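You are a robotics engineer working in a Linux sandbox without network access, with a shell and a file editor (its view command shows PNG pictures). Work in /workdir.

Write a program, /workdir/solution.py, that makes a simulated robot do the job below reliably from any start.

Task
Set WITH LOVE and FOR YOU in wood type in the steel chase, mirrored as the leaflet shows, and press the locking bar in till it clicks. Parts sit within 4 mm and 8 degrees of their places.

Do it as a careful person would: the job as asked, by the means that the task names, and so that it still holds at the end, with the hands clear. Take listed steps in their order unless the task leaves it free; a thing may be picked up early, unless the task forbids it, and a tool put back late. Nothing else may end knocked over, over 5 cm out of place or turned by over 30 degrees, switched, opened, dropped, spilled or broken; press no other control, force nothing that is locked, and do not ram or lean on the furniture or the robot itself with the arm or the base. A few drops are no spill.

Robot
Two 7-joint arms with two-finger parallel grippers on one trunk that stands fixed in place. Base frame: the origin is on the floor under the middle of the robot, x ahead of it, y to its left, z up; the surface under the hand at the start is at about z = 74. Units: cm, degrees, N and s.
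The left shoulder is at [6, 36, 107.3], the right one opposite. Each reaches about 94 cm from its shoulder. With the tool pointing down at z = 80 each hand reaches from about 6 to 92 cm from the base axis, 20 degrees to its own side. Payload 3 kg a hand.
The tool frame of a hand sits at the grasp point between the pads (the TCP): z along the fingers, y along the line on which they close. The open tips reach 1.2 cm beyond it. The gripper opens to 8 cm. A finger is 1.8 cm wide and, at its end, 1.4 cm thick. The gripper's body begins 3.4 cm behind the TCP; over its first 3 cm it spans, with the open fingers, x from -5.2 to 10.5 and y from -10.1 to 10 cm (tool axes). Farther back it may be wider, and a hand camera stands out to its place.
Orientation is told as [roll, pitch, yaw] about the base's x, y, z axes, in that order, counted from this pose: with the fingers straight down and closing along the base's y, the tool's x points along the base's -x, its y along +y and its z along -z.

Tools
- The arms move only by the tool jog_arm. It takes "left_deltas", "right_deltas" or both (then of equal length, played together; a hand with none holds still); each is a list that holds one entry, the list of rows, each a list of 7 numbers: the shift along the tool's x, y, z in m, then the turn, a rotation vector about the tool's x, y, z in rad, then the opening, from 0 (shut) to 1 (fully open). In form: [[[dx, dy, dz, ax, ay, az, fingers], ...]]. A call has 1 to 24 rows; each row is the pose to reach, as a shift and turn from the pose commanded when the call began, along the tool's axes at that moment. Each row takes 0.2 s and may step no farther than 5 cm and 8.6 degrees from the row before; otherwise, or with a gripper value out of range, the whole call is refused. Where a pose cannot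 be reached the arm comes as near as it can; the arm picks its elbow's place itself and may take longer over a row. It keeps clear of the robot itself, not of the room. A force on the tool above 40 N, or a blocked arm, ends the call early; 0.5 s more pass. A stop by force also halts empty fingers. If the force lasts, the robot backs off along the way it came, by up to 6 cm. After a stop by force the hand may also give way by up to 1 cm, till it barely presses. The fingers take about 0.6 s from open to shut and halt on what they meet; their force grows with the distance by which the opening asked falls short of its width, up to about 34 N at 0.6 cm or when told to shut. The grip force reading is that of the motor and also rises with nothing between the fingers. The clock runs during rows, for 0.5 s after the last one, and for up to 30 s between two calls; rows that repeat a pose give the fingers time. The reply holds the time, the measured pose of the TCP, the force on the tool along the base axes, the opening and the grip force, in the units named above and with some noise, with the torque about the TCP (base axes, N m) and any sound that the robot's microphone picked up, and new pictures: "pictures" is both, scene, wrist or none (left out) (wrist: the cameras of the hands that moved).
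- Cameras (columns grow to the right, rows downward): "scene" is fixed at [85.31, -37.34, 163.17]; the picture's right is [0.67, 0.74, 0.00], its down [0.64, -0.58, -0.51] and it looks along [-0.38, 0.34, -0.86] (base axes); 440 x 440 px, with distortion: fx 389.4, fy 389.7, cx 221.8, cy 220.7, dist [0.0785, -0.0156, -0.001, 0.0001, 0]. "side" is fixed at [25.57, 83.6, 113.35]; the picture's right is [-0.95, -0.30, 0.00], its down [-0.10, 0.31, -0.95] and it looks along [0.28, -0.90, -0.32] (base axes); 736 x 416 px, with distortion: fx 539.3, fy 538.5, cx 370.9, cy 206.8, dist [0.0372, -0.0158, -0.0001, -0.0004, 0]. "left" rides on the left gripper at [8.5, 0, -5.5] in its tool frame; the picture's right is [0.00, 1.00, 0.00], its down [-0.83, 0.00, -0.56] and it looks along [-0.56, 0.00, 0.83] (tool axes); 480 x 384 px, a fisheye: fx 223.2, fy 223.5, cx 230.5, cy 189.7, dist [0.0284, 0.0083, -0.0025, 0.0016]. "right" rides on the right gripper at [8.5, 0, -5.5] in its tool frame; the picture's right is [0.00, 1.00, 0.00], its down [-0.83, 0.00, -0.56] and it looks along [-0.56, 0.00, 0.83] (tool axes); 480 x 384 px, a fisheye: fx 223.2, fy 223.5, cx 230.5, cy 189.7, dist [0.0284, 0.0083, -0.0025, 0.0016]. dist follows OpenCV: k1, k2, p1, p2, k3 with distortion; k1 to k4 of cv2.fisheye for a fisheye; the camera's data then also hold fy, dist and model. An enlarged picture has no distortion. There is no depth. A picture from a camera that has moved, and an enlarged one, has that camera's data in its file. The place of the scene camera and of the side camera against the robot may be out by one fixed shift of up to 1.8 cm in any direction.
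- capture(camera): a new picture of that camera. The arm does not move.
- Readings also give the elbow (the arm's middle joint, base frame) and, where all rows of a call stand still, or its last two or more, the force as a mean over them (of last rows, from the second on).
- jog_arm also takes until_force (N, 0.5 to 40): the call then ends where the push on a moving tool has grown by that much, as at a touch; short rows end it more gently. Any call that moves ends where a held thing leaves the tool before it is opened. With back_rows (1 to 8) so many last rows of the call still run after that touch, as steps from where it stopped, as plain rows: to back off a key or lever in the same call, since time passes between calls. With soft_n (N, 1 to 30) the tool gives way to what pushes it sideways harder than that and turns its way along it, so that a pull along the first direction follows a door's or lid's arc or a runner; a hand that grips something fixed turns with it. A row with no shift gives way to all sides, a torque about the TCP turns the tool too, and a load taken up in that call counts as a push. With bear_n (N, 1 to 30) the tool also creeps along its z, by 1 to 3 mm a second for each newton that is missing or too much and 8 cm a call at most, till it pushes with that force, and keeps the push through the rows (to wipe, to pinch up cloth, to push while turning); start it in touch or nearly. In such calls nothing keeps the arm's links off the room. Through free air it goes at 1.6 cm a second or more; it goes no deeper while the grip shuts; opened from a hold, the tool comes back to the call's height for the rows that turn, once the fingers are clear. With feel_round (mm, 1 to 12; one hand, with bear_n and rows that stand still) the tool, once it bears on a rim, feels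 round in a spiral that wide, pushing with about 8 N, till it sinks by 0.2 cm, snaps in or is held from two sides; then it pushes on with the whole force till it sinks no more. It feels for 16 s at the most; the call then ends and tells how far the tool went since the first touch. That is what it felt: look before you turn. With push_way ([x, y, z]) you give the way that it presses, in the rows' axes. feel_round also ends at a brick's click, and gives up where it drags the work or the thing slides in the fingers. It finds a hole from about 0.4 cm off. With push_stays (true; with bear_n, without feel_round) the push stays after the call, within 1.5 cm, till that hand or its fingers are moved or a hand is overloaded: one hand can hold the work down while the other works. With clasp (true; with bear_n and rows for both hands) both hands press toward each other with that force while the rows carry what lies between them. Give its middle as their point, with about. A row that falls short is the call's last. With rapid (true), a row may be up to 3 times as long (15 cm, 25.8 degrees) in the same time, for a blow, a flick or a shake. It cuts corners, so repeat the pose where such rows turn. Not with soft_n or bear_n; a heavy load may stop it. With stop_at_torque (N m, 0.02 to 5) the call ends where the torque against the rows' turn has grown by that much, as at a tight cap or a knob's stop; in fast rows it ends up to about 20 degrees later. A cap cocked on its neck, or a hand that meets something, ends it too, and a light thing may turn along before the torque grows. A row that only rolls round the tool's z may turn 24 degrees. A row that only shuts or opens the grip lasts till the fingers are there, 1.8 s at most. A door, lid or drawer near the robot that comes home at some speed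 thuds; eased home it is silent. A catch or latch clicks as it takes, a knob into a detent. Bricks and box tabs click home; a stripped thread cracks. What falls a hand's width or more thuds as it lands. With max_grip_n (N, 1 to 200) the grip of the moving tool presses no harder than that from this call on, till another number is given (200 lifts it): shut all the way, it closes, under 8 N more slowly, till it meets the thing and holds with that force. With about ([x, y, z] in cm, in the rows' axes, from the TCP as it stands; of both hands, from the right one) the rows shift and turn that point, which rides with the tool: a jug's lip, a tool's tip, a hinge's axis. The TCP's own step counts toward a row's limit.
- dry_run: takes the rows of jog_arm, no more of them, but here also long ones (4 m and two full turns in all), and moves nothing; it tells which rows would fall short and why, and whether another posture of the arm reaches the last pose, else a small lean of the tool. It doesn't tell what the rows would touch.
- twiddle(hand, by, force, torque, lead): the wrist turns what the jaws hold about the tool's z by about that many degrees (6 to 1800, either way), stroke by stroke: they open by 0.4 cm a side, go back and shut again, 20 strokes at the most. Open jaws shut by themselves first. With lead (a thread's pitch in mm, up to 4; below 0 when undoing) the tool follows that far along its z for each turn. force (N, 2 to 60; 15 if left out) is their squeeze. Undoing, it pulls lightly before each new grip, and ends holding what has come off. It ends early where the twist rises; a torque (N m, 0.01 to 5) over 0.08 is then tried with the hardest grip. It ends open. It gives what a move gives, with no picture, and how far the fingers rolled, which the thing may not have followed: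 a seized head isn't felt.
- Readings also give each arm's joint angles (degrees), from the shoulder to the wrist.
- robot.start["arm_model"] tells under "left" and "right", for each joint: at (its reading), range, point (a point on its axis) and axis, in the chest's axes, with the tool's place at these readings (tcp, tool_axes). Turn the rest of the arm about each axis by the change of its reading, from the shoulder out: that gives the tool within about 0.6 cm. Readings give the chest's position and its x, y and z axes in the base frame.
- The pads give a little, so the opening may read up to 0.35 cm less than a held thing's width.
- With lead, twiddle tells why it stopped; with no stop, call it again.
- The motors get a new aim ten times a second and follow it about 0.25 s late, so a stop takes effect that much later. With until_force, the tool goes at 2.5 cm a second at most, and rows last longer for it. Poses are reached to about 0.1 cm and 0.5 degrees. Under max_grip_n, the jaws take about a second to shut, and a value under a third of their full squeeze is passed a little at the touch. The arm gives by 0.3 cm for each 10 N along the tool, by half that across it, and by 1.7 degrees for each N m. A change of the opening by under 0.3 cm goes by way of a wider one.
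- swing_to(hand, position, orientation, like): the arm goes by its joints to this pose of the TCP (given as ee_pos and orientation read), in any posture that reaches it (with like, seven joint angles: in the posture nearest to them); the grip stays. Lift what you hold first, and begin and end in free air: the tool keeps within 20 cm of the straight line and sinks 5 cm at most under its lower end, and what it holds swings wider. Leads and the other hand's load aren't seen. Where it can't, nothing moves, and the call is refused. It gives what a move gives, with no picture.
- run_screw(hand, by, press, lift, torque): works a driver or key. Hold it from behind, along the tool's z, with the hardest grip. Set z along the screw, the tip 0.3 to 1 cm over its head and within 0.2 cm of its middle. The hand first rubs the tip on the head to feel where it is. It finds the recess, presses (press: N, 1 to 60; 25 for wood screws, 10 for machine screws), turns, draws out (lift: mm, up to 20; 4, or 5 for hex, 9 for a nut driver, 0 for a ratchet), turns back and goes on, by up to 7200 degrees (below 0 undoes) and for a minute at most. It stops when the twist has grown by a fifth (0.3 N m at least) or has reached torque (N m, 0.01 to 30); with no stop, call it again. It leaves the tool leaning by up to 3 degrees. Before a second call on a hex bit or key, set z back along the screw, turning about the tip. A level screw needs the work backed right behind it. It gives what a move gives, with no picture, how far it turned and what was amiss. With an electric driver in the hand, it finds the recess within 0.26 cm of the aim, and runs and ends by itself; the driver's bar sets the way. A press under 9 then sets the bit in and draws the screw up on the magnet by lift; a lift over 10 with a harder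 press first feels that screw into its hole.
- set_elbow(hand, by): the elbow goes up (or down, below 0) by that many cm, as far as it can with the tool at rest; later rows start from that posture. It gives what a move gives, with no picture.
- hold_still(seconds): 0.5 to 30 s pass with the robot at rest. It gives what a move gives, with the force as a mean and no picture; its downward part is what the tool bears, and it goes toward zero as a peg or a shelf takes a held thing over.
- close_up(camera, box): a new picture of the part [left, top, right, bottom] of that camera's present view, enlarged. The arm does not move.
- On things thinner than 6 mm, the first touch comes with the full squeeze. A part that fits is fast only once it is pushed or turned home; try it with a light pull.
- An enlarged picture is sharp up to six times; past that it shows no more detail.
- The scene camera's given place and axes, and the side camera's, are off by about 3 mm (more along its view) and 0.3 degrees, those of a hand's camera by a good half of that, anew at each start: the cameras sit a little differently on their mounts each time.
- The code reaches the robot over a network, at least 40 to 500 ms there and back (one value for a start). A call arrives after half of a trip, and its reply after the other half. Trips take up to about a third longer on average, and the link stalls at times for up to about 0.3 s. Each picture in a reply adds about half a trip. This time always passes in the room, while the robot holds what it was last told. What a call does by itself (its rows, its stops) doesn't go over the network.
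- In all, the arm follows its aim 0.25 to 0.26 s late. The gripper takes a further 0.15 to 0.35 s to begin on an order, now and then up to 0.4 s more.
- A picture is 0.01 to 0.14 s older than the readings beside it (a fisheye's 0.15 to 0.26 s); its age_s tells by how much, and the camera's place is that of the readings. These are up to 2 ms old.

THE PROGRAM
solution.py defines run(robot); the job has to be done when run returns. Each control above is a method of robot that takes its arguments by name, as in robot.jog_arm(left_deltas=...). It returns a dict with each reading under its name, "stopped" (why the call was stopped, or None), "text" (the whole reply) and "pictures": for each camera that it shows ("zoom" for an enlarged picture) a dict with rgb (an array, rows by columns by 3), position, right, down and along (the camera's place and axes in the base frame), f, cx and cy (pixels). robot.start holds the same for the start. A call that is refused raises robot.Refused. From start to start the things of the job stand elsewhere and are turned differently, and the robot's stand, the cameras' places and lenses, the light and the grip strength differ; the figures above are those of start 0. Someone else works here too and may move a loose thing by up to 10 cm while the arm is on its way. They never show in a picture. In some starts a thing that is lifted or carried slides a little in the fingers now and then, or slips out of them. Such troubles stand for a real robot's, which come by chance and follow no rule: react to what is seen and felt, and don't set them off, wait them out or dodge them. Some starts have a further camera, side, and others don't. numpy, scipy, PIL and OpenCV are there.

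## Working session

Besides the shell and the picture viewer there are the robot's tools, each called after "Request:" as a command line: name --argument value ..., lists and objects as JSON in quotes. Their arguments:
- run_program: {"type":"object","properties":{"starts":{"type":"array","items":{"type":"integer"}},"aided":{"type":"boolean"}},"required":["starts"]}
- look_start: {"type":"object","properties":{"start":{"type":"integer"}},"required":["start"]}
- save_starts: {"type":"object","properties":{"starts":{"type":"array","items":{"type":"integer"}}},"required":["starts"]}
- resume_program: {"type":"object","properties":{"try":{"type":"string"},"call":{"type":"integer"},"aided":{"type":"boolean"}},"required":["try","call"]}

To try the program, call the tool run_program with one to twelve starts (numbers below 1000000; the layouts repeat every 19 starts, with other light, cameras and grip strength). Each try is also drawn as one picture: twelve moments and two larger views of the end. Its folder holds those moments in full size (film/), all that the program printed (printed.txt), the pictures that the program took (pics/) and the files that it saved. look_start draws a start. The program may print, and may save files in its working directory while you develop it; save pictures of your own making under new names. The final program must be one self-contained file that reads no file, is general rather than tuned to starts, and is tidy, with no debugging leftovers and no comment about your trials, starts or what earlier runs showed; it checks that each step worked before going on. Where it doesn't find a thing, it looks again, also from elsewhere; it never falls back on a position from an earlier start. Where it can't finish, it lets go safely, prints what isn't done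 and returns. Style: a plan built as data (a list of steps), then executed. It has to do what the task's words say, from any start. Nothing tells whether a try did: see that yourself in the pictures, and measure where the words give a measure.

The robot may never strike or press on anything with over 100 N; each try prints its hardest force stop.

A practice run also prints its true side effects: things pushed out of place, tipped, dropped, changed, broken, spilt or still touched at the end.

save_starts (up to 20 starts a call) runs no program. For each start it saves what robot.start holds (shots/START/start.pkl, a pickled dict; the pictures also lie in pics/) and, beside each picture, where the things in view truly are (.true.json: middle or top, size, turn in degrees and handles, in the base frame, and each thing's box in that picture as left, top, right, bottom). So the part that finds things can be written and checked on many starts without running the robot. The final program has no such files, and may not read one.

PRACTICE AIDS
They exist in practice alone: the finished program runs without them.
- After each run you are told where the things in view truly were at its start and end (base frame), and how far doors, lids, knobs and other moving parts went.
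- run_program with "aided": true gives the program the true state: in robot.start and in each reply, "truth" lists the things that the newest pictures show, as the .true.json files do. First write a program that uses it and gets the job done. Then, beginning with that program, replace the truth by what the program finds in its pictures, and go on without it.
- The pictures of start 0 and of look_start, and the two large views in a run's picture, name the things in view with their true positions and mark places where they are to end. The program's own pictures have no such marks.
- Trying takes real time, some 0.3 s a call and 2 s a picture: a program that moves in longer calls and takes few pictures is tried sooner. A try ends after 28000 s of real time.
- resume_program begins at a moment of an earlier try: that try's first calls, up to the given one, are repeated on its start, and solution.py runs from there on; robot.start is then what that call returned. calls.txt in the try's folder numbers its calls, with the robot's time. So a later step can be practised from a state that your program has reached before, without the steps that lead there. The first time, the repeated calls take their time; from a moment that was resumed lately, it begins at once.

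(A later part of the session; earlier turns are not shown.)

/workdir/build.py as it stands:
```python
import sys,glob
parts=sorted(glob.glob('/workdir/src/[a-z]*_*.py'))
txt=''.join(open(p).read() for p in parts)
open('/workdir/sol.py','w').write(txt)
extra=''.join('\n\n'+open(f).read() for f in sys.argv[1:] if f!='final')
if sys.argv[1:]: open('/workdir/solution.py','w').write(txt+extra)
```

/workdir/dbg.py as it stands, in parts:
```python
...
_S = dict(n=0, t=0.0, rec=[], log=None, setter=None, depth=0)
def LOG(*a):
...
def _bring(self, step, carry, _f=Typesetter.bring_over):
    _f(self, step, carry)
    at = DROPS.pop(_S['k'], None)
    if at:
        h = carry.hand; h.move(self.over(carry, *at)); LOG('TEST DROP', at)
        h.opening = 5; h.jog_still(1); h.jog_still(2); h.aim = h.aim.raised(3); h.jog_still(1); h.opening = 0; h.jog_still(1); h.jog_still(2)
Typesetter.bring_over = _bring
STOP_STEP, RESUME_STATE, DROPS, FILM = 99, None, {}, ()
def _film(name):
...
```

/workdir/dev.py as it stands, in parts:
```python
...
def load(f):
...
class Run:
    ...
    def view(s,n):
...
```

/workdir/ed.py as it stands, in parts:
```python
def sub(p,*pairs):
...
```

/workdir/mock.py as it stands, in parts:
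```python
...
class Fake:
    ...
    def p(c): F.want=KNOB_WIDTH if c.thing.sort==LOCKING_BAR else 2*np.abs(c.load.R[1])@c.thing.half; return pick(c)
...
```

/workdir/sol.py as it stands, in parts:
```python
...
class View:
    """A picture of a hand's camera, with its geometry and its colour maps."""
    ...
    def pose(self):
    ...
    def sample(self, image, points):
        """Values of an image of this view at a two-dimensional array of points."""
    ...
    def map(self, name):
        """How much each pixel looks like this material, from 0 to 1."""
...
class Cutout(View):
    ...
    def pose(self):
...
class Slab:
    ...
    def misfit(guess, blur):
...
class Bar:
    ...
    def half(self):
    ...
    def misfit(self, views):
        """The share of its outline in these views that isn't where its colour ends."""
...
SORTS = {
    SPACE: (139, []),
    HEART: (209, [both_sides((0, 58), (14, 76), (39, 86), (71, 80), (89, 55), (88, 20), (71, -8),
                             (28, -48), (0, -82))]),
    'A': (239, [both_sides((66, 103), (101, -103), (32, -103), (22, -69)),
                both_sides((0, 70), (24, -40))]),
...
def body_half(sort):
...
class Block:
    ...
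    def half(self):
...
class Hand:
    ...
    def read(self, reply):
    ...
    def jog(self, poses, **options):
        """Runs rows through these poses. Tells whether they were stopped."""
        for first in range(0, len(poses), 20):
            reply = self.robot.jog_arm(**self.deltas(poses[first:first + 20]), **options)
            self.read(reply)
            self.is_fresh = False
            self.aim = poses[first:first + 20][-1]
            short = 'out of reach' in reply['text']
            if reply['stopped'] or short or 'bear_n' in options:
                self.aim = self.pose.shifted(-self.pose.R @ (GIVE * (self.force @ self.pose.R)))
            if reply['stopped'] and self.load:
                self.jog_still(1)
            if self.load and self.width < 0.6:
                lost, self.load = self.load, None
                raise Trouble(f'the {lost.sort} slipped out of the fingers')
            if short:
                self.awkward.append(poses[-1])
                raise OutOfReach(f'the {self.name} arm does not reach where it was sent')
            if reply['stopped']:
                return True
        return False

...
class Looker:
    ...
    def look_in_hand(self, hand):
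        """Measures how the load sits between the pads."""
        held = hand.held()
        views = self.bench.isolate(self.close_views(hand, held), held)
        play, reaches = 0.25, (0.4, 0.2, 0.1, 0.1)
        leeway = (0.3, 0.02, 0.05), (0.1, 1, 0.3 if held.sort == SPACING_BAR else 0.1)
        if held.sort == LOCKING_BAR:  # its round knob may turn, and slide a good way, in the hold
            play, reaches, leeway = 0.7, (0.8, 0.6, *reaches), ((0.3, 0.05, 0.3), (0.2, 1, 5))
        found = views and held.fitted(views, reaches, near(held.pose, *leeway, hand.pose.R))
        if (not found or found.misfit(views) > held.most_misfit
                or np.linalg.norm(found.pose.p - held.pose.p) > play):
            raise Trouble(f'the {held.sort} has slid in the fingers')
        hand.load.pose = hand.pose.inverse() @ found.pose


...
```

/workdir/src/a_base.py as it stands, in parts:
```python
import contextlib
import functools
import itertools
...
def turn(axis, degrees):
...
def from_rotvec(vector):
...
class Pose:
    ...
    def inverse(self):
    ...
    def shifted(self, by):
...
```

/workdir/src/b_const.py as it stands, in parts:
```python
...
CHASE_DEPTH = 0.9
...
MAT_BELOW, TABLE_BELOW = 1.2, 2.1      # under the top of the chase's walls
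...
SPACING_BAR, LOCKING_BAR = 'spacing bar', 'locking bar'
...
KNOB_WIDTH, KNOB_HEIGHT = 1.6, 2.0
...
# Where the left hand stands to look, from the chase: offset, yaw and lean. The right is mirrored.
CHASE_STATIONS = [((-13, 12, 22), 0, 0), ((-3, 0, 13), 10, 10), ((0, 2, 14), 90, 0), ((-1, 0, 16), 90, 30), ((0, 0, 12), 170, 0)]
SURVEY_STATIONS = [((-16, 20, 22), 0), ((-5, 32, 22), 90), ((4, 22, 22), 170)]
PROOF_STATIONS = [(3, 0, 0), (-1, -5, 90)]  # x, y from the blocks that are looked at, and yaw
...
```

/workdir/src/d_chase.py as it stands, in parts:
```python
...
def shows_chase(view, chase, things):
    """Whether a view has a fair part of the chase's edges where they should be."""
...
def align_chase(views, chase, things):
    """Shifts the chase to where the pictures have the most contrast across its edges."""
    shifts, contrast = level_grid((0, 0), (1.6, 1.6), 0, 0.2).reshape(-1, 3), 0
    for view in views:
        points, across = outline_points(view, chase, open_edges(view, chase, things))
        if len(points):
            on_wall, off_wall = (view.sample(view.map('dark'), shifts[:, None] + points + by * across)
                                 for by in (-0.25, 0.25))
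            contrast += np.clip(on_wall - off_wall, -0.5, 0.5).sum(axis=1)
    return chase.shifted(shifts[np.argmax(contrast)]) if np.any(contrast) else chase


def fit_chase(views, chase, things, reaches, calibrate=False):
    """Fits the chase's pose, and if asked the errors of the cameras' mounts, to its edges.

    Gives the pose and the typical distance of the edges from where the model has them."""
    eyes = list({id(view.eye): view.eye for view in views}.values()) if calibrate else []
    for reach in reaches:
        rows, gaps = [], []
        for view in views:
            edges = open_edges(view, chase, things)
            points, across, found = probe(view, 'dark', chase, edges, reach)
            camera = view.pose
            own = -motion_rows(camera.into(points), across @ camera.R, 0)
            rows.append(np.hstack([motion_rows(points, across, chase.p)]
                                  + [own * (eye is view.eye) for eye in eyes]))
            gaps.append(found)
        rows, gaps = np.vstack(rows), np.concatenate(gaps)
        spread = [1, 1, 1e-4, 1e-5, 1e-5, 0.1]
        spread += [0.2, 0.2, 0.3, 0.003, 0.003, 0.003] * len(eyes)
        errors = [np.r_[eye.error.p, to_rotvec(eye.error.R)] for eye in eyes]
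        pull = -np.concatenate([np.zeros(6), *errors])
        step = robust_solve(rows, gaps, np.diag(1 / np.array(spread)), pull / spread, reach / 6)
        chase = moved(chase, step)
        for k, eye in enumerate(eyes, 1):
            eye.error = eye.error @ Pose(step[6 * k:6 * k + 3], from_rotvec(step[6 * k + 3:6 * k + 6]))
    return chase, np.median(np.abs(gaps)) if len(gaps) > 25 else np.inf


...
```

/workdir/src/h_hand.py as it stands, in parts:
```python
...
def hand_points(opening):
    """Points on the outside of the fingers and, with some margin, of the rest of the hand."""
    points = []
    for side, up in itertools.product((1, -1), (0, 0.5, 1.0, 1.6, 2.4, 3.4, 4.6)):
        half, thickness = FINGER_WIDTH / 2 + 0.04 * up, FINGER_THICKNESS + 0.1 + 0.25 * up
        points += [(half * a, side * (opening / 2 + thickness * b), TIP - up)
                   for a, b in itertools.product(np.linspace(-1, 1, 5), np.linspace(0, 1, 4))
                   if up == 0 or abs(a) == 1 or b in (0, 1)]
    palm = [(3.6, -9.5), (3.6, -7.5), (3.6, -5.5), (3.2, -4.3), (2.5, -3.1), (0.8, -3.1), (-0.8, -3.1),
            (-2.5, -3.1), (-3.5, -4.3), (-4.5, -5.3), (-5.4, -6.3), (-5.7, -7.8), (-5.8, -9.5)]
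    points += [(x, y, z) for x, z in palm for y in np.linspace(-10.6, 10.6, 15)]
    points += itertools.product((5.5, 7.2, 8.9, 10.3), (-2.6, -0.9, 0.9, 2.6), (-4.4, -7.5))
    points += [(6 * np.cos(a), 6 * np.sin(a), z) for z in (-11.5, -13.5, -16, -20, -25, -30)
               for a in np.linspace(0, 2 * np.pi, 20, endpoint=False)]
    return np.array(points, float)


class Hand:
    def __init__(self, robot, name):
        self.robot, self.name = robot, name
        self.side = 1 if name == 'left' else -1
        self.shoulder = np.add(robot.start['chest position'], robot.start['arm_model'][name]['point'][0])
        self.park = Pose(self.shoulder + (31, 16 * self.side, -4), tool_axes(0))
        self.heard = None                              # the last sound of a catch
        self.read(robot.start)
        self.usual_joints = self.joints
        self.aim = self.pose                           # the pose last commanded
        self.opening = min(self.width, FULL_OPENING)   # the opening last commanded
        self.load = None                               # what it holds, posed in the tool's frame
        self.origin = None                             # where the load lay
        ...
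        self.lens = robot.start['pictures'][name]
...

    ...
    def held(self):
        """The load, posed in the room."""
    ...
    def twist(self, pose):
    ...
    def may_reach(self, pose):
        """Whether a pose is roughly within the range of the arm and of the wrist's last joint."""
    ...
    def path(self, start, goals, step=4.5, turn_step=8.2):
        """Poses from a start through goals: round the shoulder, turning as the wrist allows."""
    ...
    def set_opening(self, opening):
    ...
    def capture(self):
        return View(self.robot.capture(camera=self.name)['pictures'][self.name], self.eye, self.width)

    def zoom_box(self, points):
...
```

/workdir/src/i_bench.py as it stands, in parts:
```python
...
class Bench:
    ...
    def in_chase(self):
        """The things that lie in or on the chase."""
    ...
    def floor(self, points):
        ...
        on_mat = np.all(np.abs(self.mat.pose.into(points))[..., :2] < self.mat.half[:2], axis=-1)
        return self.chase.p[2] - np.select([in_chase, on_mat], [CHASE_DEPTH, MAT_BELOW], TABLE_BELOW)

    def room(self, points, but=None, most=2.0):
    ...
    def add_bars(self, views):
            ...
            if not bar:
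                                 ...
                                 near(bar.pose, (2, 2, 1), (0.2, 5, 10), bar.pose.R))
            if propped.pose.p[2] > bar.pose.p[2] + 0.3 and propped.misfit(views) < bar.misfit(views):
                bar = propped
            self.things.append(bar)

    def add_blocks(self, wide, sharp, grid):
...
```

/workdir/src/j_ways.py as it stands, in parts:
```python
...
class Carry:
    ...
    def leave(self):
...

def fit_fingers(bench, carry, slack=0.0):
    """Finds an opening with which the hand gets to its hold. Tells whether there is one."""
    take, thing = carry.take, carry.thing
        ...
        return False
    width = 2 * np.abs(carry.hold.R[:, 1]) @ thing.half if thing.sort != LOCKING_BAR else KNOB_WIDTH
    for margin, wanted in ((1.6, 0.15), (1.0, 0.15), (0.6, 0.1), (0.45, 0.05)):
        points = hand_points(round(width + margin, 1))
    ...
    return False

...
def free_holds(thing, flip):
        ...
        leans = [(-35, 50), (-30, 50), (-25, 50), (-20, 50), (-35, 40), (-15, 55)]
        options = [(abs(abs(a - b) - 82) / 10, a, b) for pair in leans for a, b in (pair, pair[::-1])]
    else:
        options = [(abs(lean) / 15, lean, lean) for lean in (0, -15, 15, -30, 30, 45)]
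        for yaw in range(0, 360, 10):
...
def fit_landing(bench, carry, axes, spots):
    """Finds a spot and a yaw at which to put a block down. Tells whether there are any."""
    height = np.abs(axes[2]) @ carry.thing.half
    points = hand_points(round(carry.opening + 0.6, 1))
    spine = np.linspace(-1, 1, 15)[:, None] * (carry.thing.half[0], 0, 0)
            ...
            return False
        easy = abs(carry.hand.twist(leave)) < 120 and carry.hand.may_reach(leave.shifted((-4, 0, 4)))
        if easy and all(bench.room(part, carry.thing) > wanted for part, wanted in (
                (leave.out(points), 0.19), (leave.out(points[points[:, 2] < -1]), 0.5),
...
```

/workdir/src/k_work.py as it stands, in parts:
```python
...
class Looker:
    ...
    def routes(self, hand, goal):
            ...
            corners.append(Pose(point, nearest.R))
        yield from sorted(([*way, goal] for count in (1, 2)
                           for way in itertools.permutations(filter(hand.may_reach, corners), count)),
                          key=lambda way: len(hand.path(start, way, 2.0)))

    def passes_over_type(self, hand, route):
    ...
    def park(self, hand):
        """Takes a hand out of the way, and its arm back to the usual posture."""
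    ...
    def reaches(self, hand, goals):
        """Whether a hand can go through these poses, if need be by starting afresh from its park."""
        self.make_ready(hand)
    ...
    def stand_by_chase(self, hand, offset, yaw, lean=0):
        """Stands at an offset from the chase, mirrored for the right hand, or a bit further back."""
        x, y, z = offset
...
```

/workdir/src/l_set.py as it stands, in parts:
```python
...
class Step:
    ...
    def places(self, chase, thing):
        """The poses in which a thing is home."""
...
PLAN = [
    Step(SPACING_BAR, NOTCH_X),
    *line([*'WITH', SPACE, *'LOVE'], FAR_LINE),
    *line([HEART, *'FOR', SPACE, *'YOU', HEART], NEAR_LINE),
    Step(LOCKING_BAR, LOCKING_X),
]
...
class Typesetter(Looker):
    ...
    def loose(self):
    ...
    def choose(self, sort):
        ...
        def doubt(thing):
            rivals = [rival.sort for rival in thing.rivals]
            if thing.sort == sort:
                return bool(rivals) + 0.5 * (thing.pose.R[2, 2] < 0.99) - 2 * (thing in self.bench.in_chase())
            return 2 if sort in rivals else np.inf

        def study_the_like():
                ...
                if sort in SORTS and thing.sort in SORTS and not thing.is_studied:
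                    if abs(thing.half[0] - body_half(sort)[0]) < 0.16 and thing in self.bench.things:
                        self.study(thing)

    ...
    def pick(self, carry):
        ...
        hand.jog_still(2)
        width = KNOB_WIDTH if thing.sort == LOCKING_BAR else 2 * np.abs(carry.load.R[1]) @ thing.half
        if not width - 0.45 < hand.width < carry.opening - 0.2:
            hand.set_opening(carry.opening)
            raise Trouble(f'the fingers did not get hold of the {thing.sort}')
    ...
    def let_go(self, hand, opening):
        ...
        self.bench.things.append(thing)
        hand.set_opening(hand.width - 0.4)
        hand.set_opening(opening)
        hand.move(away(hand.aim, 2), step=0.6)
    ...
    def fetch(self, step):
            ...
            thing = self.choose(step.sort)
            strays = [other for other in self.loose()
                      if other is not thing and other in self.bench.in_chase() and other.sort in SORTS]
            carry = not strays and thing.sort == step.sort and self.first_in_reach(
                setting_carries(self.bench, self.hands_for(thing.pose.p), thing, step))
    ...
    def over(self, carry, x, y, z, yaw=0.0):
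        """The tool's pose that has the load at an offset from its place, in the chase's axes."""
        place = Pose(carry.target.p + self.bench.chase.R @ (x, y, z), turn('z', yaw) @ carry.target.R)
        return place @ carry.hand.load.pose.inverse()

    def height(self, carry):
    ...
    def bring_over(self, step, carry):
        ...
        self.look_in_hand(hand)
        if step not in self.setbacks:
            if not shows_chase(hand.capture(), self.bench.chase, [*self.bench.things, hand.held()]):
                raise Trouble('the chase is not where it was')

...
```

```bash
cd /workdir && for r in runs/017_* runs/018_*; do echo "$r: $(grep '!!' $r/log.txt | sed 's/^\[ *\([0-9]*\) [^]]*\] *!! /\1:/' | sed 's/ out of the fingers//; s/ in the fingers//; s/the //' | tr '\n' ';' | cut -c1-260)"; done; sed -n 1,40p dev.py
```

```text
runs/017_start12: 
runs/017_start13: 154:spacing bar slipped;588:F is not where it was;
runs/017_start14: 
runs/017_start15: 
runs/017_start16: 
runs/017_start17: 
runs/017_start18: 176:spacing bar slipped;747:O does not go down into the chase;976:space slipped;
runs/017_start43: 997:heart does not go down into the chase;
runs/017_start45: 528:L has slid;
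runs/017_start46: 572:fingers met something on the way to the O;
runs/017_start48: 1281:F is not where it was;1516:space has slid;1635:space is not where it was;1762:space is not where it was;1894:space is not where it was;
runs/018_start100: 
runs/018_start101: 338:H slipped;625:right arm does not reach where it was sent;1060:O slipped;1212:heart slipped;1365:locking bar slipped;1496:locking bar slipped;
runs/018_start102: 241:I is not where it was;861:fingers met something on the way to the R;1389:chase is not where it was;
runs/018_start103: 376:T slipped;735:O slipped;1282:O slipped;1579:U slipped;1878:locking bar slipped;
runs/018_start104: 1086:chase is not where it was;
runs/018_start105: 430:L has slid;1060:fingers met something on the way to the R;1189:fingers met something on the way to the R;
runs/018_start106: 193:fingers did not get hold of the I;294:I slipped;585:H has slid;
runs/018_start48: 302:R is not where it was;664:space is not where it was;904:E is not where it was;1317:R is not where it was;1445:R is not where it was;1573:R is not where it was;1702:R is not where it was;1830:R is not where it was;1959:R is not where it was;2084:R is not wh
import json, cv2, numpy as np, glob, sys
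sys.path.insert(0,'src')
from explib import proj, rpy, tool
from mont import mont
def load(f):
    c=json.load(open(f.replace('.png','.json')))
    for k in ('position','right','down','along','dist'):
        if k in c: c[k]=np.array(c[k],float)
    c['rgb']=cv2.imread(f)[:,:,::-1].copy()
    return c
def rect(c,x0,x1,y0,y1,z,s):
    # picture as seen from robot: up=+x, left=+y
    X,Y=np.meshgrid(np.arange(x1,x0,-1/s),np.arange(y1,y0,-1/s),indexing='ij')
    uv=proj(c,np.stack([X.ravel(),Y.ravel(),np.full(X.size,z)],1)).reshape(X.shape+(2,)).astype(np.float32)
    return cv2.remap(c['rgb'],uv[...,0],uv[...,1],cv2.INTER_LINEAR)
def ray(c,u,v):
    d=c['right']*(u-c['cx'])/c['f']+c['down']*(v-c['cy'])/c.get('fy',c['f'])+c['along']; return d/np.linalg.norm(d)
def tri(obs):
    A=np.zeros((3,3));b=np.zeros(3)
    for c,u,v in obs:
        d=ray(c,u,v); M=np.eye(3)-np.outer(d,d); A+=M; b+=M@c['position']
    return np.linalg.solve(A,b)
def survey(s,run='008'):
    import pickle
    d=f'runs/{run}_start{s}'; C,log=pickle.load(open(d+'/log.pkl','rb'))
    fs=sorted(f for f in glob.glob(d+'/pics/*.png') if '/000_' not in f)
    assert len(fs)==len(log)
    return C,[(t,h,f) for (t,h),f in zip(log,fs)]
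def truth(s):
    things={}
    for f in glob.glob(f'shots/{s%19}/pics/*.true.json'):
        for t in json.load(open(f))['things']: things[(t['name'],tuple(t['centre']))]=t
    return list(things.values())
def eyes_of(s):
    import pickle, sol
    d=pickle.load(open(f'shots/{s%19}/start.pkl','rb'))
    return {h:sol.Eye(sol.Pose(np.array(d[h+'_ee_pos']),rpy(*d[h+'_orientation'])).inverse()@sol.camera_pose(d['pictures'][h])) for h in ('left','right')}
def views_of(s,pin=False):
    import sol
    C,L=survey(s); E=eyes_of(s)
```

```bash
cd /workdir && cat > t53.py <<'E'
"""where did real slips happen (relative to the chase), and where did the thing land"""
from dev import *
import re,pickle
np.set_printoptions(precision=1, suppress=True, linewidth=220)
for d in sorted(glob.glob('runs/01[5-9]_*')):
    try: log=open(d+'/log.txt').read(); st,rec=pickle.load(open(d+'/rec.pkl','rb'))
    except Exception: continue
    ch=re.search(r'chase \[ *([-\d.]+) +([-\d.]+) +([-\d.]+)',log)
    C=np.array([float(x) for x in ch.groups()])
    for m in re.finditer(r'\[ *(\d+) [^\n]*!! the (.*) slipped',log):
        c=int(m[1]); name,kw,rep=rec[c-1]; h='left' if 'left_deltas' in kw else 'right'
        prev=rec[c-2][2]
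        print(d[5:],m[2],'rows',len(kw[h+'_deltas'][0]),'from',np.array(prev[h+'_ee_pos'])-C,'to',np.array(rep[h+'_ee_pos'])-C,(rep['stopped'] or '')[:40], rep.get('heard'))
E
python3 t53.py
```

```text
016_start10 F rows 6 from [ -8.7 -18.9   5.9] to [ -9.  -19.9   5.6]  None
016_start20 W rows 1 from [-12.1  21.3   6. ] to [-12.   21.3   6.1]  None
016_start20 V rows 1 from [4.1 6.2 6.2] to [4.1 6.2 6.2]  None
016_start20 Y rows 1 from [ 2.6 18.3  5.9] to [ 2.6 18.2  5.9]  None
016_start21 F rows 1 from [ -8.5 -11.7   6.4] to [ -8.5 -11.8   6.4]  None
016_start23 V rows 1 from [  0.6 -27.8   5.6] to [  0.6 -27.8   5.6]  None
016_start23 F rows 8 from [ 13.3 -26.9  -0.5] to [ 13.2 -26.8   5.4]  None
016_start24 E rows 1 from [ 5.2 13.5  6.7] to [ 5.3 13.7  6.8]  None
016_start26 O rows 1 from [-8.9  6.2  6.3] to [-9.   6.3  6.3]  None
016_start26 Y rows 1 from [-16.9  24.7   5.8] to [-16.9  24.7   5.8]  None
016_start26 O rows 7 from [-2.  27.4  0.5] to [-2.3 27.1  6.5]  None
016_start27 F rows 1 from [ -5.  -12.1   6.7] to [ -5.  -12.2   6.6]  None
017_start13 spacing bar rows 1 from [-10.2  -1.    5. ] to [-10.2  -1.    4.9]  None
017_start18 spacing bar rows 1 from [-1.8  6.8  5.6] to [-1.8  6.9  5.6]  None
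017_start18 space rows 1 from [-6.9 -2.7  6.3] to [-6.8 -3.1  6.3]  None
018_start101 H rows 1 from [0.4 4.7 6.6] to [0.4 4.8 6.6]  None
018_start101 O rows 1 from [-5.4  6.7  6.2] to [-5.3  7.   6.2]  None
018_start101 heart rows 1 from [-10.   25.4   7.4] to [-10.   25.4   7.4]  None
018_start101 locking bar rows 1 from [-15.7   0.3   7.5] to [-15.7   0.3   7.5]  None
018_start101 locking bar rows 1 from [ -9.4 -10.6   7.7] to [ -9.5 -10.5   7.7]  None
018_start103 T rows 1 from [ 6.1 -7.3  6.8] to [ 6.2 -7.7  6.8]  None
018_start103 O rows 1 from [4.5 4.  6.3] to [4.5 4.  6.3]  None
018_start103 O rows 1 from [-1.4 16.9  6.1] to [-1.4 16.9  6.1]  None
018_start103 U rows 1 from [ 3.9 29.8  5.5] to [ 3.9 29.9  5.5]  None
018_start103 locking bar rows 1 from [-15.8  -0.1   7.6] to [-15.8  -0.1   7.6]  None
018_start106 I rows 1 from [ -0.9 -18.1   7.5] to [ -1.  -18.1   7.5]  None
```

```bash
cd /workdir && ./lq 018_start101 330 470 170 | cut -c1-190 | head -30; echo; ./lq 018_start103 730 860 170 | cut -c1-190 | head -24
```

```text
337 jog {} [48.3 4.9 82.6] [ 0.1 0.2 -56.9] F [ 1.8 -0.9 -0.3] w 0.0 STOP12
338 !! the H slipped out of the fingers
338 > measure_chase
373 chase [48.3 0.5 76.1 ] -0.026429051434013 [(array([ 0.1, -0.0, 0.5]), array([-0.0, 0.2, 0.0])), (array([0.1, 0.0, 0.0]), array([ 0.0, 0.0, -0.0]))]
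379 inspect sp 0.0,0.0 0; W -0.0,-0.0 0; I -0.0,-0.0 -0; T -0.0,-0.0 0 mf [0.0, 0.0, 0.0, 0.1, 0.4, 0.4, 0.0, 0.0, 0.0, 0.0, 0.3, 0.4, 0.3, 0.0, 0.0, 0.0, 0.0, 0.3, 0.4, 0.4,
379 > look_into_place H
382 = False [0.3, 0.3, 0.3, 0.3, 0.3, 0.4]
382 > survey
406 > study slab@[43.5 14.5 76.3 ] [1.5 1.5 1.4] x[1. 0. 0.]
420 = [H@[43.3 14.9 75.9] tilt90 yaw97 rivU(1),U(1)] mf 0.0
420 spacing bar@[47.3 0.5 75.8 ] yaw89
420 W@[49.6 -7.1 76.2] yaw-89
420 I@[49.6 -4.8 76.2] yaw90
420 T@[49.6 -3.2 76.2] yaw-90
420 H@[43.3 14.9 75.9] tilt90 yaw97 rivU(1),U(1)
420 ==== STEP 4 H [ 1.3 -1.5]
421 > pick left H@[43.3 14.9 75.9] tilt90 yaw97 rivU(1),U(1) take [43.5 15.4 77.2] yaw-109 lean-25.0 open4.1 leave [44.0 16.6 77.0] yaw-80 lean50.0
423 = True H@[43.3 14.9 76. ] tilt90 yaw-109 rivU(1),U(1) mf 0.0
432 > put_down left [43.8 17.6 76.2] yaw-80 lean15.0
435 jog 2.5} [44.1 16.5 77.4] [ -0.3 49.9 -80.2] F [0.7 0.1 0.6] w 2.4 STOP10
440 > study H@[43.9 17.5 76.6] tilt15 yaw-79 rivU(0),U(0)
452 = [H@[43.8 16.8 75.9] yaw-60] mf 0.0
453 > pick left H@[43.8 16.8 75.9] yaw-60 take [43.8 16.8 77.5 ] yaw-60 open4.1 leave [49.6 -0.9 77.8 ] yaw-90
455 = True H@[43.8 16.8 75.9] yaw-60 mf 0.0
464 in hand: moved [0.0 0.0 0. ] [ 0. -0.2 -0. ] w 2.4 mf 0.0 0.0404298874104401
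470 jog 3.0} [49.6 -0.5 77.8 ] [ 0.3 0.3 -90.1] F [-1. 0. 0.5] w 2.4 STOP10

734 jog {} [57.5 -5.2 82.4] [ -0.1 -0.1 -89.7] F [ 0.1 -0.1 0.6] w 0.0 STOP11
735 !! the O slipped out of the fingers
735 > measure_chase
770 chase [53.3 -9.4 76.1] 0.1887216709934768 [(array([0. , 0.0, 0.0]), array([-0.1, 0.1, -0.0])), (array([-0.0, 0.0, 0.0]), array([ 0.0, -0.1, -0.0]))]
783 inspect sp 0.0,0.0 0; W -0.0,0.0 -0; I -0.0,-0.1 -0; T 0.0,-0.0 0; H -0.0,0.0 0; sp 0.0,-0.0 0; L 0.0,-0.0 -0 mf [0.0, 0.0, 0.0, 0.2, 0.3, 0.4, 0.0, 0.0, 0.0, 0.0, 0.2, 0
783 > look_into_place O
786 = False [0.4, 0.4, 0.4, 0.4, 0.4, 0.4]
786 > survey
810 > study Y@[58.4 -3.9 77.4] tilt90 yaw128 rivY(1),Y(0),Y(0),V(1),T(1)
824 = [heart@[58.3 -3.9 77.5] tilt180 yaw169 rivheart(1),R(1),R(1),Y(1),Y(1)] mf 0.0
824 T@[ 54.7 -13.2 76.2] yaw-89
824 H@[ 54.7 -11.1 76.2] yaw-89
824 space@[ 40.0 -28.2 75.9] yaw70
824 space@[54.6 -9.4 76.2] yaw90
824 L@[54.6 -7.5 76.2] yaw-89
824 heart@[58.3 -3.9 77.5] tilt180 yaw169 rivheart(1),R(1),R(1),Y(1),Y(1)
824 ==== STEP 7 O [1.3 4. ]
828 > pick left heart@[58.3 -3.9 77.5] tilt180 yaw169 rivheart(1),R(1),R(1),Y(1),Y(1) take [58.4 -3.7 77.9] yaw-100 lean-30.0 open3.7 leave [52.1 7.8 76.6] yaw40 lean50.0
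830 = True heart@[58.4 -3.8 77.5] tilt180 yaw169 rivheart(1),R(1),R(1),Y(1),Y(1) mf 0.0
841 > put_down left [51.8 7.5 76.3] yaw-230 roll79.9
845 jog 2.5} [52.2 7.8 76.8] [-0.1 50. 39.8] F [ 0. -0.2 0.1] w 2.1 STOP11
850 > study heart@[51.8 7.5 76.5] tilt100 yaw-50 rivheart(0),R(0),R(0),Y(0),Y(0)
```

```bash
cd /workdir && cp -r src w/bak/src_019 && cat > e.py <<'E'
from ed import sub
sub('a_base.py', 'import contextlib\n', '''"""Sets WITH LOVE and FOR YOU in wood type, mirrored, and locks the two lines in the chase.

PLAN lists the parts with their places. The hands' cameras find the chase and read every block by
its outline and its face. Each part is taken up, turned face up if need be, felt into its place and
looked at there. After a setback the robot takes stock and goes on with the first open step.
"""
import contextlib
''')
sub('b_const.py', "CHASE_STATIONS = [((-13, 12, 22), 0, 0), ((-3, 0, 13), 10, 10), ((0, 2, 14), 90, 0), ((-1, 0, 16), 90, 30), ((0, 0, 12), 170, 0)]",
"CHASE_STATIONS = [((-13, 12, 22), 0, 0), ((-3, 0, 13), 10, 10), ((0, 2, 14), 90, 0),\n                  ((-1, 0, 16), 90, 30), ((0, 0, 12), 170, 0)]")
sub('d_chase.py', """            on_wall, off_wall = (view.sample(view.map('dark'), shifts[:, None] + points + by * across)
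                                 for by in (-0.25, 0.25))
""", """            tried = shifts[:, None] + points
            on_wall, off_wall = (view.sample(view.map('dark'), tried + by * across)
                                 for by in (-0.25, 0.25))
""",
"""        for k, eye in enumerate(eyes, 1):
            eye.error = eye.error @ Pose(step[6 * k:6 * k + 3], from_rotvec(step[6 * k + 3:6 * k + 6]))
""", """        for eye, part in zip(eyes, step[6:].reshape(-1, 6)):
            eye.error = eye.error @ Pose(part[:3], from_rotvec(part[3:]))
""")
sub('h_hand.py', """    palm = [(3.6, -9.5), (3.6, -7.5), (3.6, -5.5), (3.2, -4.3), (2.5, -3.1), (0.8, -3.1), (-0.8, -3.1),
            (-2.5, -3.1), (-3.5, -4.3), (-4.5, -5.3), (-5.4, -6.3), (-5.7, -7.8), (-5.8, -9.5)]
""", """    palm = [(3.6, -9.5), (3.6, -7.5), (3.6, -5.5), (3.2, -4.3), (2.5, -3.1), (0.8, -3.1),
            (-0.8, -3.1), (-2.5, -3.1), (-3.5, -4.3), (-4.5, -5.3), (-5.4, -6.3), (-5.7, -7.8),
            (-5.8, -9.5)]
""",
"""        self.shoulder = np.add(robot.start['chest position'], robot.start['arm_model'][name]['point'][0])
""", """        self.shoulder = np.add(robot.start['chest position'],
                               robot.start['arm_model'][name]['point'][0])
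""",
"""        return View(self.robot.capture(camera=self.name)['pictures'][self.name], self.eye, self.width)
""", """        reply = self.robot.capture(camera=self.name)
        return View(reply['pictures'][self.name], self.eye, self.width)
""")
sub('i_bench.py', """        return self.chase.p[2] - np.select([in_chase, on_mat], [CHASE_DEPTH, MAT_BELOW], TABLE_BELOW)
""", """        below = np.select([in_chase, on_mat], [CHASE_DEPTH, MAT_BELOW], TABLE_BELOW)
        return self.chase.p[2] - below
""",
"""            if propped.pose.p[2] > bar.pose.p[2] + 0.3 and propped.misfit(views) < bar.misfit(views):
                bar = propped
            self.things.append(bar)
""", """            is_higher = propped.pose.p[2] > bar.pose.p[2] + 0.3
            is_propped = is_higher and propped.misfit(views) < bar.misfit(views)
            self.things.append(propped if is_propped else bar)
""")
sub('j_ways.py', """        options = [(abs(abs(a - b) - 82) / 10, a, b) for pair in leans for a, b in (pair, pair[::-1])]
""", """        options = [(abs(abs(a - b) - 82) / 10, a, b)
                   for pair in leans for a, b in (pair, pair[::-1])]
""",
"""        easy = abs(carry.hand.twist(leave)) < 120 and carry.hand.may_reach(leave.shifted((-4, 0, 4)))
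""", """        easy = abs(hand.twist(leave)) < 120 and hand.may_reach(leave.shifted((-4, 0, 4)))
""",
"""    height = np.abs(axes[2]) @ carry.thing.half
""", """    hand, height = carry.hand, np.abs(axes[2]) @ carry.thing.half
""")
sub('k_work.py', """        yield from sorted(([*way, goal] for count in (1, 2)
                           for way in itertools.permutations(filter(hand.may_reach, corners), count)),
                          key=lambda way: len(hand.path(start, way, 2.0)))
""", """        corners = list(filter(hand.may_reach, corners))
        detours = [[*way, goal] for count in (1, 2)
                   for way in itertools.permutations(corners, count)]
        yield from sorted(detours, key=lambda way: len(hand.path(start, way, 2.0)))
""",
'''"""Whether a hand can go through these poses, if need be by starting afresh from its park."""''',
'''"""Whether a hand can go through these poses, if need be by way of its park."""''',
'''"""Stands at an offset from the chase, mirrored for the right hand, or a bit further back."""''',
'''"""Stands at an offset from the chase, mirrored for the right hand, or further back."""''')
sub('l_set.py', """            rivals = [rival.sort for rival in thing.rivals]
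            if thing.sort == sort:
                return bool(rivals) + 0.5 * (thing.pose.R[2, 2] < 0.99) - 2 * (thing in self.bench.in_chase())
""", """            rivals = [rival.sort for rival in thing.rivals]
            if thing.sort == sort:
                is_tipped, is_stray = thing.pose.R[2, 2] < 0.99, thing in self.bench.in_chase()
                return bool(rivals) + 0.5 * is_tipped - 2 * is_stray
""",
"""                    if abs(thing.half[0] - body_half(sort)[0]) < 0.16 and thing in self.bench.things:
""", """                    is_as_wide = abs(thing.half[0] - body_half(sort)[0]) < 0.16
                    if is_as_wide and thing in self.bench.things:
""",
"""        width = KNOB_WIDTH if thing.sort == LOCKING_BAR else 2 * np.abs(carry.load.R[1]) @ thing.half
        if not width - 0.45 < hand.width < carry.opening - 0.2:
""", """        if not width_along(thing, carry.load.R[1]) - 0.45 < hand.width < carry.opening - 0.2:
""",
"""            strays = [other for other in self.loose()
                      if other is not thing and other in self.bench.in_chase() and other.sort in SORTS]
""", """            strays = [other for other in self.loose() if other is not thing
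                      and other in self.bench.in_chase() and other.sort in SORTS]
""",
"""        place = Pose(carry.target.p + self.bench.chase.R @ (x, y, z), turn('z', yaw) @ carry.target.R)
        return place @ carry.hand.load.pose.inverse()
""", """        place = carry.target.shifted(self.bench.chase.R @ (x, y, z))
        return Pose(place.p, turn('z', yaw) @ place.R) @ carry.hand.load.pose.inverse()
""",
"""        if step not in self.setbacks:
            if not shows_chase(hand.capture(), self.bench.chase, [*self.bench.things, hand.held()]):
""", """        if step not in self.setbacks and step.sort != LOCKING_BAR:  # else it has just been seen
            if not shows_chase(hand.capture(), self.bench.chase, [*self.bench.things, hand.held()]):
""",
"""        hand.set_opening(hand.width - 0.4)
""", """        hand.set_opening(hand.width - 0.4)  # eases the grip first
""")
sub('j_ways.py', '''def fit_fingers(bench, carry, slack=0.0):
''', '''def width_along(thing, closing):
    """How wide a thing is for fingers that close along a direction of its own frame."""
    return KNOB_WIDTH if thing.sort == LOCKING_BAR else 2 * np.abs(closing) @ thing.half


def fit_fingers(bench, carry, slack=0.0):
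''',
"""    width = 2 * np.abs(carry.hold.R[:, 1]) @ thing.half if thing.sort != LOCKING_BAR else KNOB_WIDTH
""", """    width = width_along(thing, carry.hold.R[:, 1])
""")
sub('./dbg.py', """    at = DROPS.pop(_S['k'], None)
""", """    if RANDOM_DROPS and 'rng' not in _S:
        rng = _S['rng'] = np.random.default_rng(int(abs(sum(self.left.robot.start['left_ee_pos'])) * 1000))
        for k in rng.choice(RANDOM_DROPS[0], RANDOM_DROPS[1], replace=False):
            DROPS[int(k)] = (PLAN[k].aside * rng.uniform(-0.3, 1), rng.uniform(-2.5, 2.5), 4.5)
        LOG('DROPS', DROPS)
    at = DROPS.pop(_S['k'], None)
""", "STOP_STEP, RESUME_STATE, DROPS, FILM = 99, None, {}, ()", "STOP_STEP, RESUME_STATE, DROPS, FILM, RANDOM_DROPS = 99, None, {}, (), None")
E
python3 e.py && awk 'length>100 {print FILENAME": "FNR": "length}' src/[a-z]*_*.py; echo "STOP_STEP=99" > w/opt.py; python3 build.py dbg.py w/opt.py && OMP_NUM_THREADS=1 timeout 550 python3 mock.py 012_start6 012_start9:0.03 2>&1 | tail -8; cat mock.py | head -60
```

```text
Trouble: the W slipped out of the fingers.
Trouble: the space slipped out of the fingers.
Trouble: the L slipped out of the fingers.
Trouble: the O slipped out of the fingers.
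Trouble: the O slipped out of the fingers.
Trouble: the O slipped out of the fingers.
Trouble: the U slipped out of the fingers.
012_start9 [] sim 1072 cpu 8 over type, detours [0, 7]
"""control-flow test with a kinematic fake robot; perception is stubbed"""
import sys,time,pickle,copy
import dev, solution as sol
sys.modules['sol']=sol
from solution import *
from solution import _Proxy,_S,_d
class Fake:
    class Refused(Exception): pass
    def __init__(s,st): s.start=st; s.rep={k:v for k,v in st.items() if k!='pictures'}; s.t=0; s.T=None; s.rng=np.random.default_rng(1); s.p_drop=0
    def out(s,stopped=None,**k): return {**s.rep,'t':s.t,'stopped':stopped,'text':'','pictures':{},**k}
    def dry_run(s,**k): return {'text':'every row is in reach'}
    def swing_to(s,hand,position,orientation,like): s.rep[hand+'_ee_pos']=position; s.rep[hand+'_orientation']=orientation; return s.out()
    def jog_arm(s,until_force=None,bear_n=None,**k):
        (key,rows),=k.items(); h=key[:-7]; hand=getattr(s.T,h); rows=np.array(rows[0]); assert len(rows)<=24
        prev=np.zeros(6)
        for r in rows:
            assert np.linalg.norm(r[:3]-prev[:3])<=0.05 and angle_between(from_rotvec(r[3:6]),from_rotvec(prev[3:6]))<=8.6,(r,prev); prev=r
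        p=hand.aim@Pose(rows[-1,:3]*100,from_rotvec(rows[-1,3:6])); stop=None; s.t+=0.2*len(rows)+0.7
        if until_force and hand.load:
            t=replace(hand.load,pose=p@hand.load.pose); low=t.pose.out(box_corners(t.half))[:,2].min(); f=float(s.T.bench.floor(t.pose.p))
            if low<f: p=p.raised(f-low); stop='touch'
        w=rows[-1,6]*8
        if hand.load: w=max(w,hand.width) if s.rng.random()>s.p_drop else 0; 
        elif w==0: w=s.want
        if hand.load and w==0: s.lost=hand.origin,hand.load
        s.rep.update({h+'_ee_pos':p.p,h+'_orientation':Rotation.from_matrix(p.R@DOWNWARD.T).as_euler('xyz',degrees=True),h+'_gripper_width':w,h+'_wrist_force':[0,0,0]})
        return s.out(stop,**({'heard':'snap'} if bear_n and bear_n>20 else {}))
def go(run,p_drop=0):
    st=dev.recorded(run)[0]; F=Fake(st); F.p_drop=p_drop; F.lost=None
    T=Typesetter(_Proxy(F)); F.T=T; T.bench=b=dev.state(run,0)[1]
    T.measure_chase=lambda:None
    def survey():
        if F.lost: b.things.append(replace(F.lost[1],pose=F.lost[0])); F.lost=None
    T.survey=survey
    def study(t):
        R=least_turn(nearest_axis(t.pose.R,UP),UP)@t.pose.R; t.pose=Pose(np.r_[t.pose.p[:2],b.floor(t.pose.p)+np.abs(R[2])@t.half],R); t.rivals=(); return [t]
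    T.study=study; T.confirm=lambda h,t:True; T.look_in_hand=lambda h:None; T.close_views=lambda h,t:[]; Bench.measure=lambda s,t,v:t in s.things
    sol.FILM=(); sol.DROPS={}; sol.shows_chase=lambda *a:True; Hand.capture=lambda s:None
    pick=T.pick
    def p(c): F.want=KNOB_WIDTH if c.thing.sort==LOCKING_BAR else 2*np.abs(c.load.R[1])@c.thing.half; return pick(c)
    T.pick=p; over=[0,0]; mv=Hand.move; tr=T.travel
    def travel(h,g):
        def move(*r): over[0]+=bool(T.passes_over_type(h,list(r))); over[1]+=len(r)>1; return mv(h,*r)
        h.move=move
        try: tr(h,g)
        finally: del h.move
    T.travel=travel
    t=time.time(); T.work(); T.leave_off(); print(run,[s.sort for s in T.open_steps()],'sim',round(F.t),'cpu',round(time.time()-t),'over type, detours',over)
import os; os.makedirs('w/mock',exist_ok=True)
_o=open
sol.open=lambda f,m='r':_o('w/mock/'+f,m)
for a in sys.argv[1:]:
    r,_,p=a.partition(':'); go(r,float(p or 0))
```

```bash
cd /workdir && echo "RANDOM_DROPS=(list(range(0,20)),2)" > w/opt.py && python3 build.py dbg.py w/opt.py
```

```text
(no output)
```

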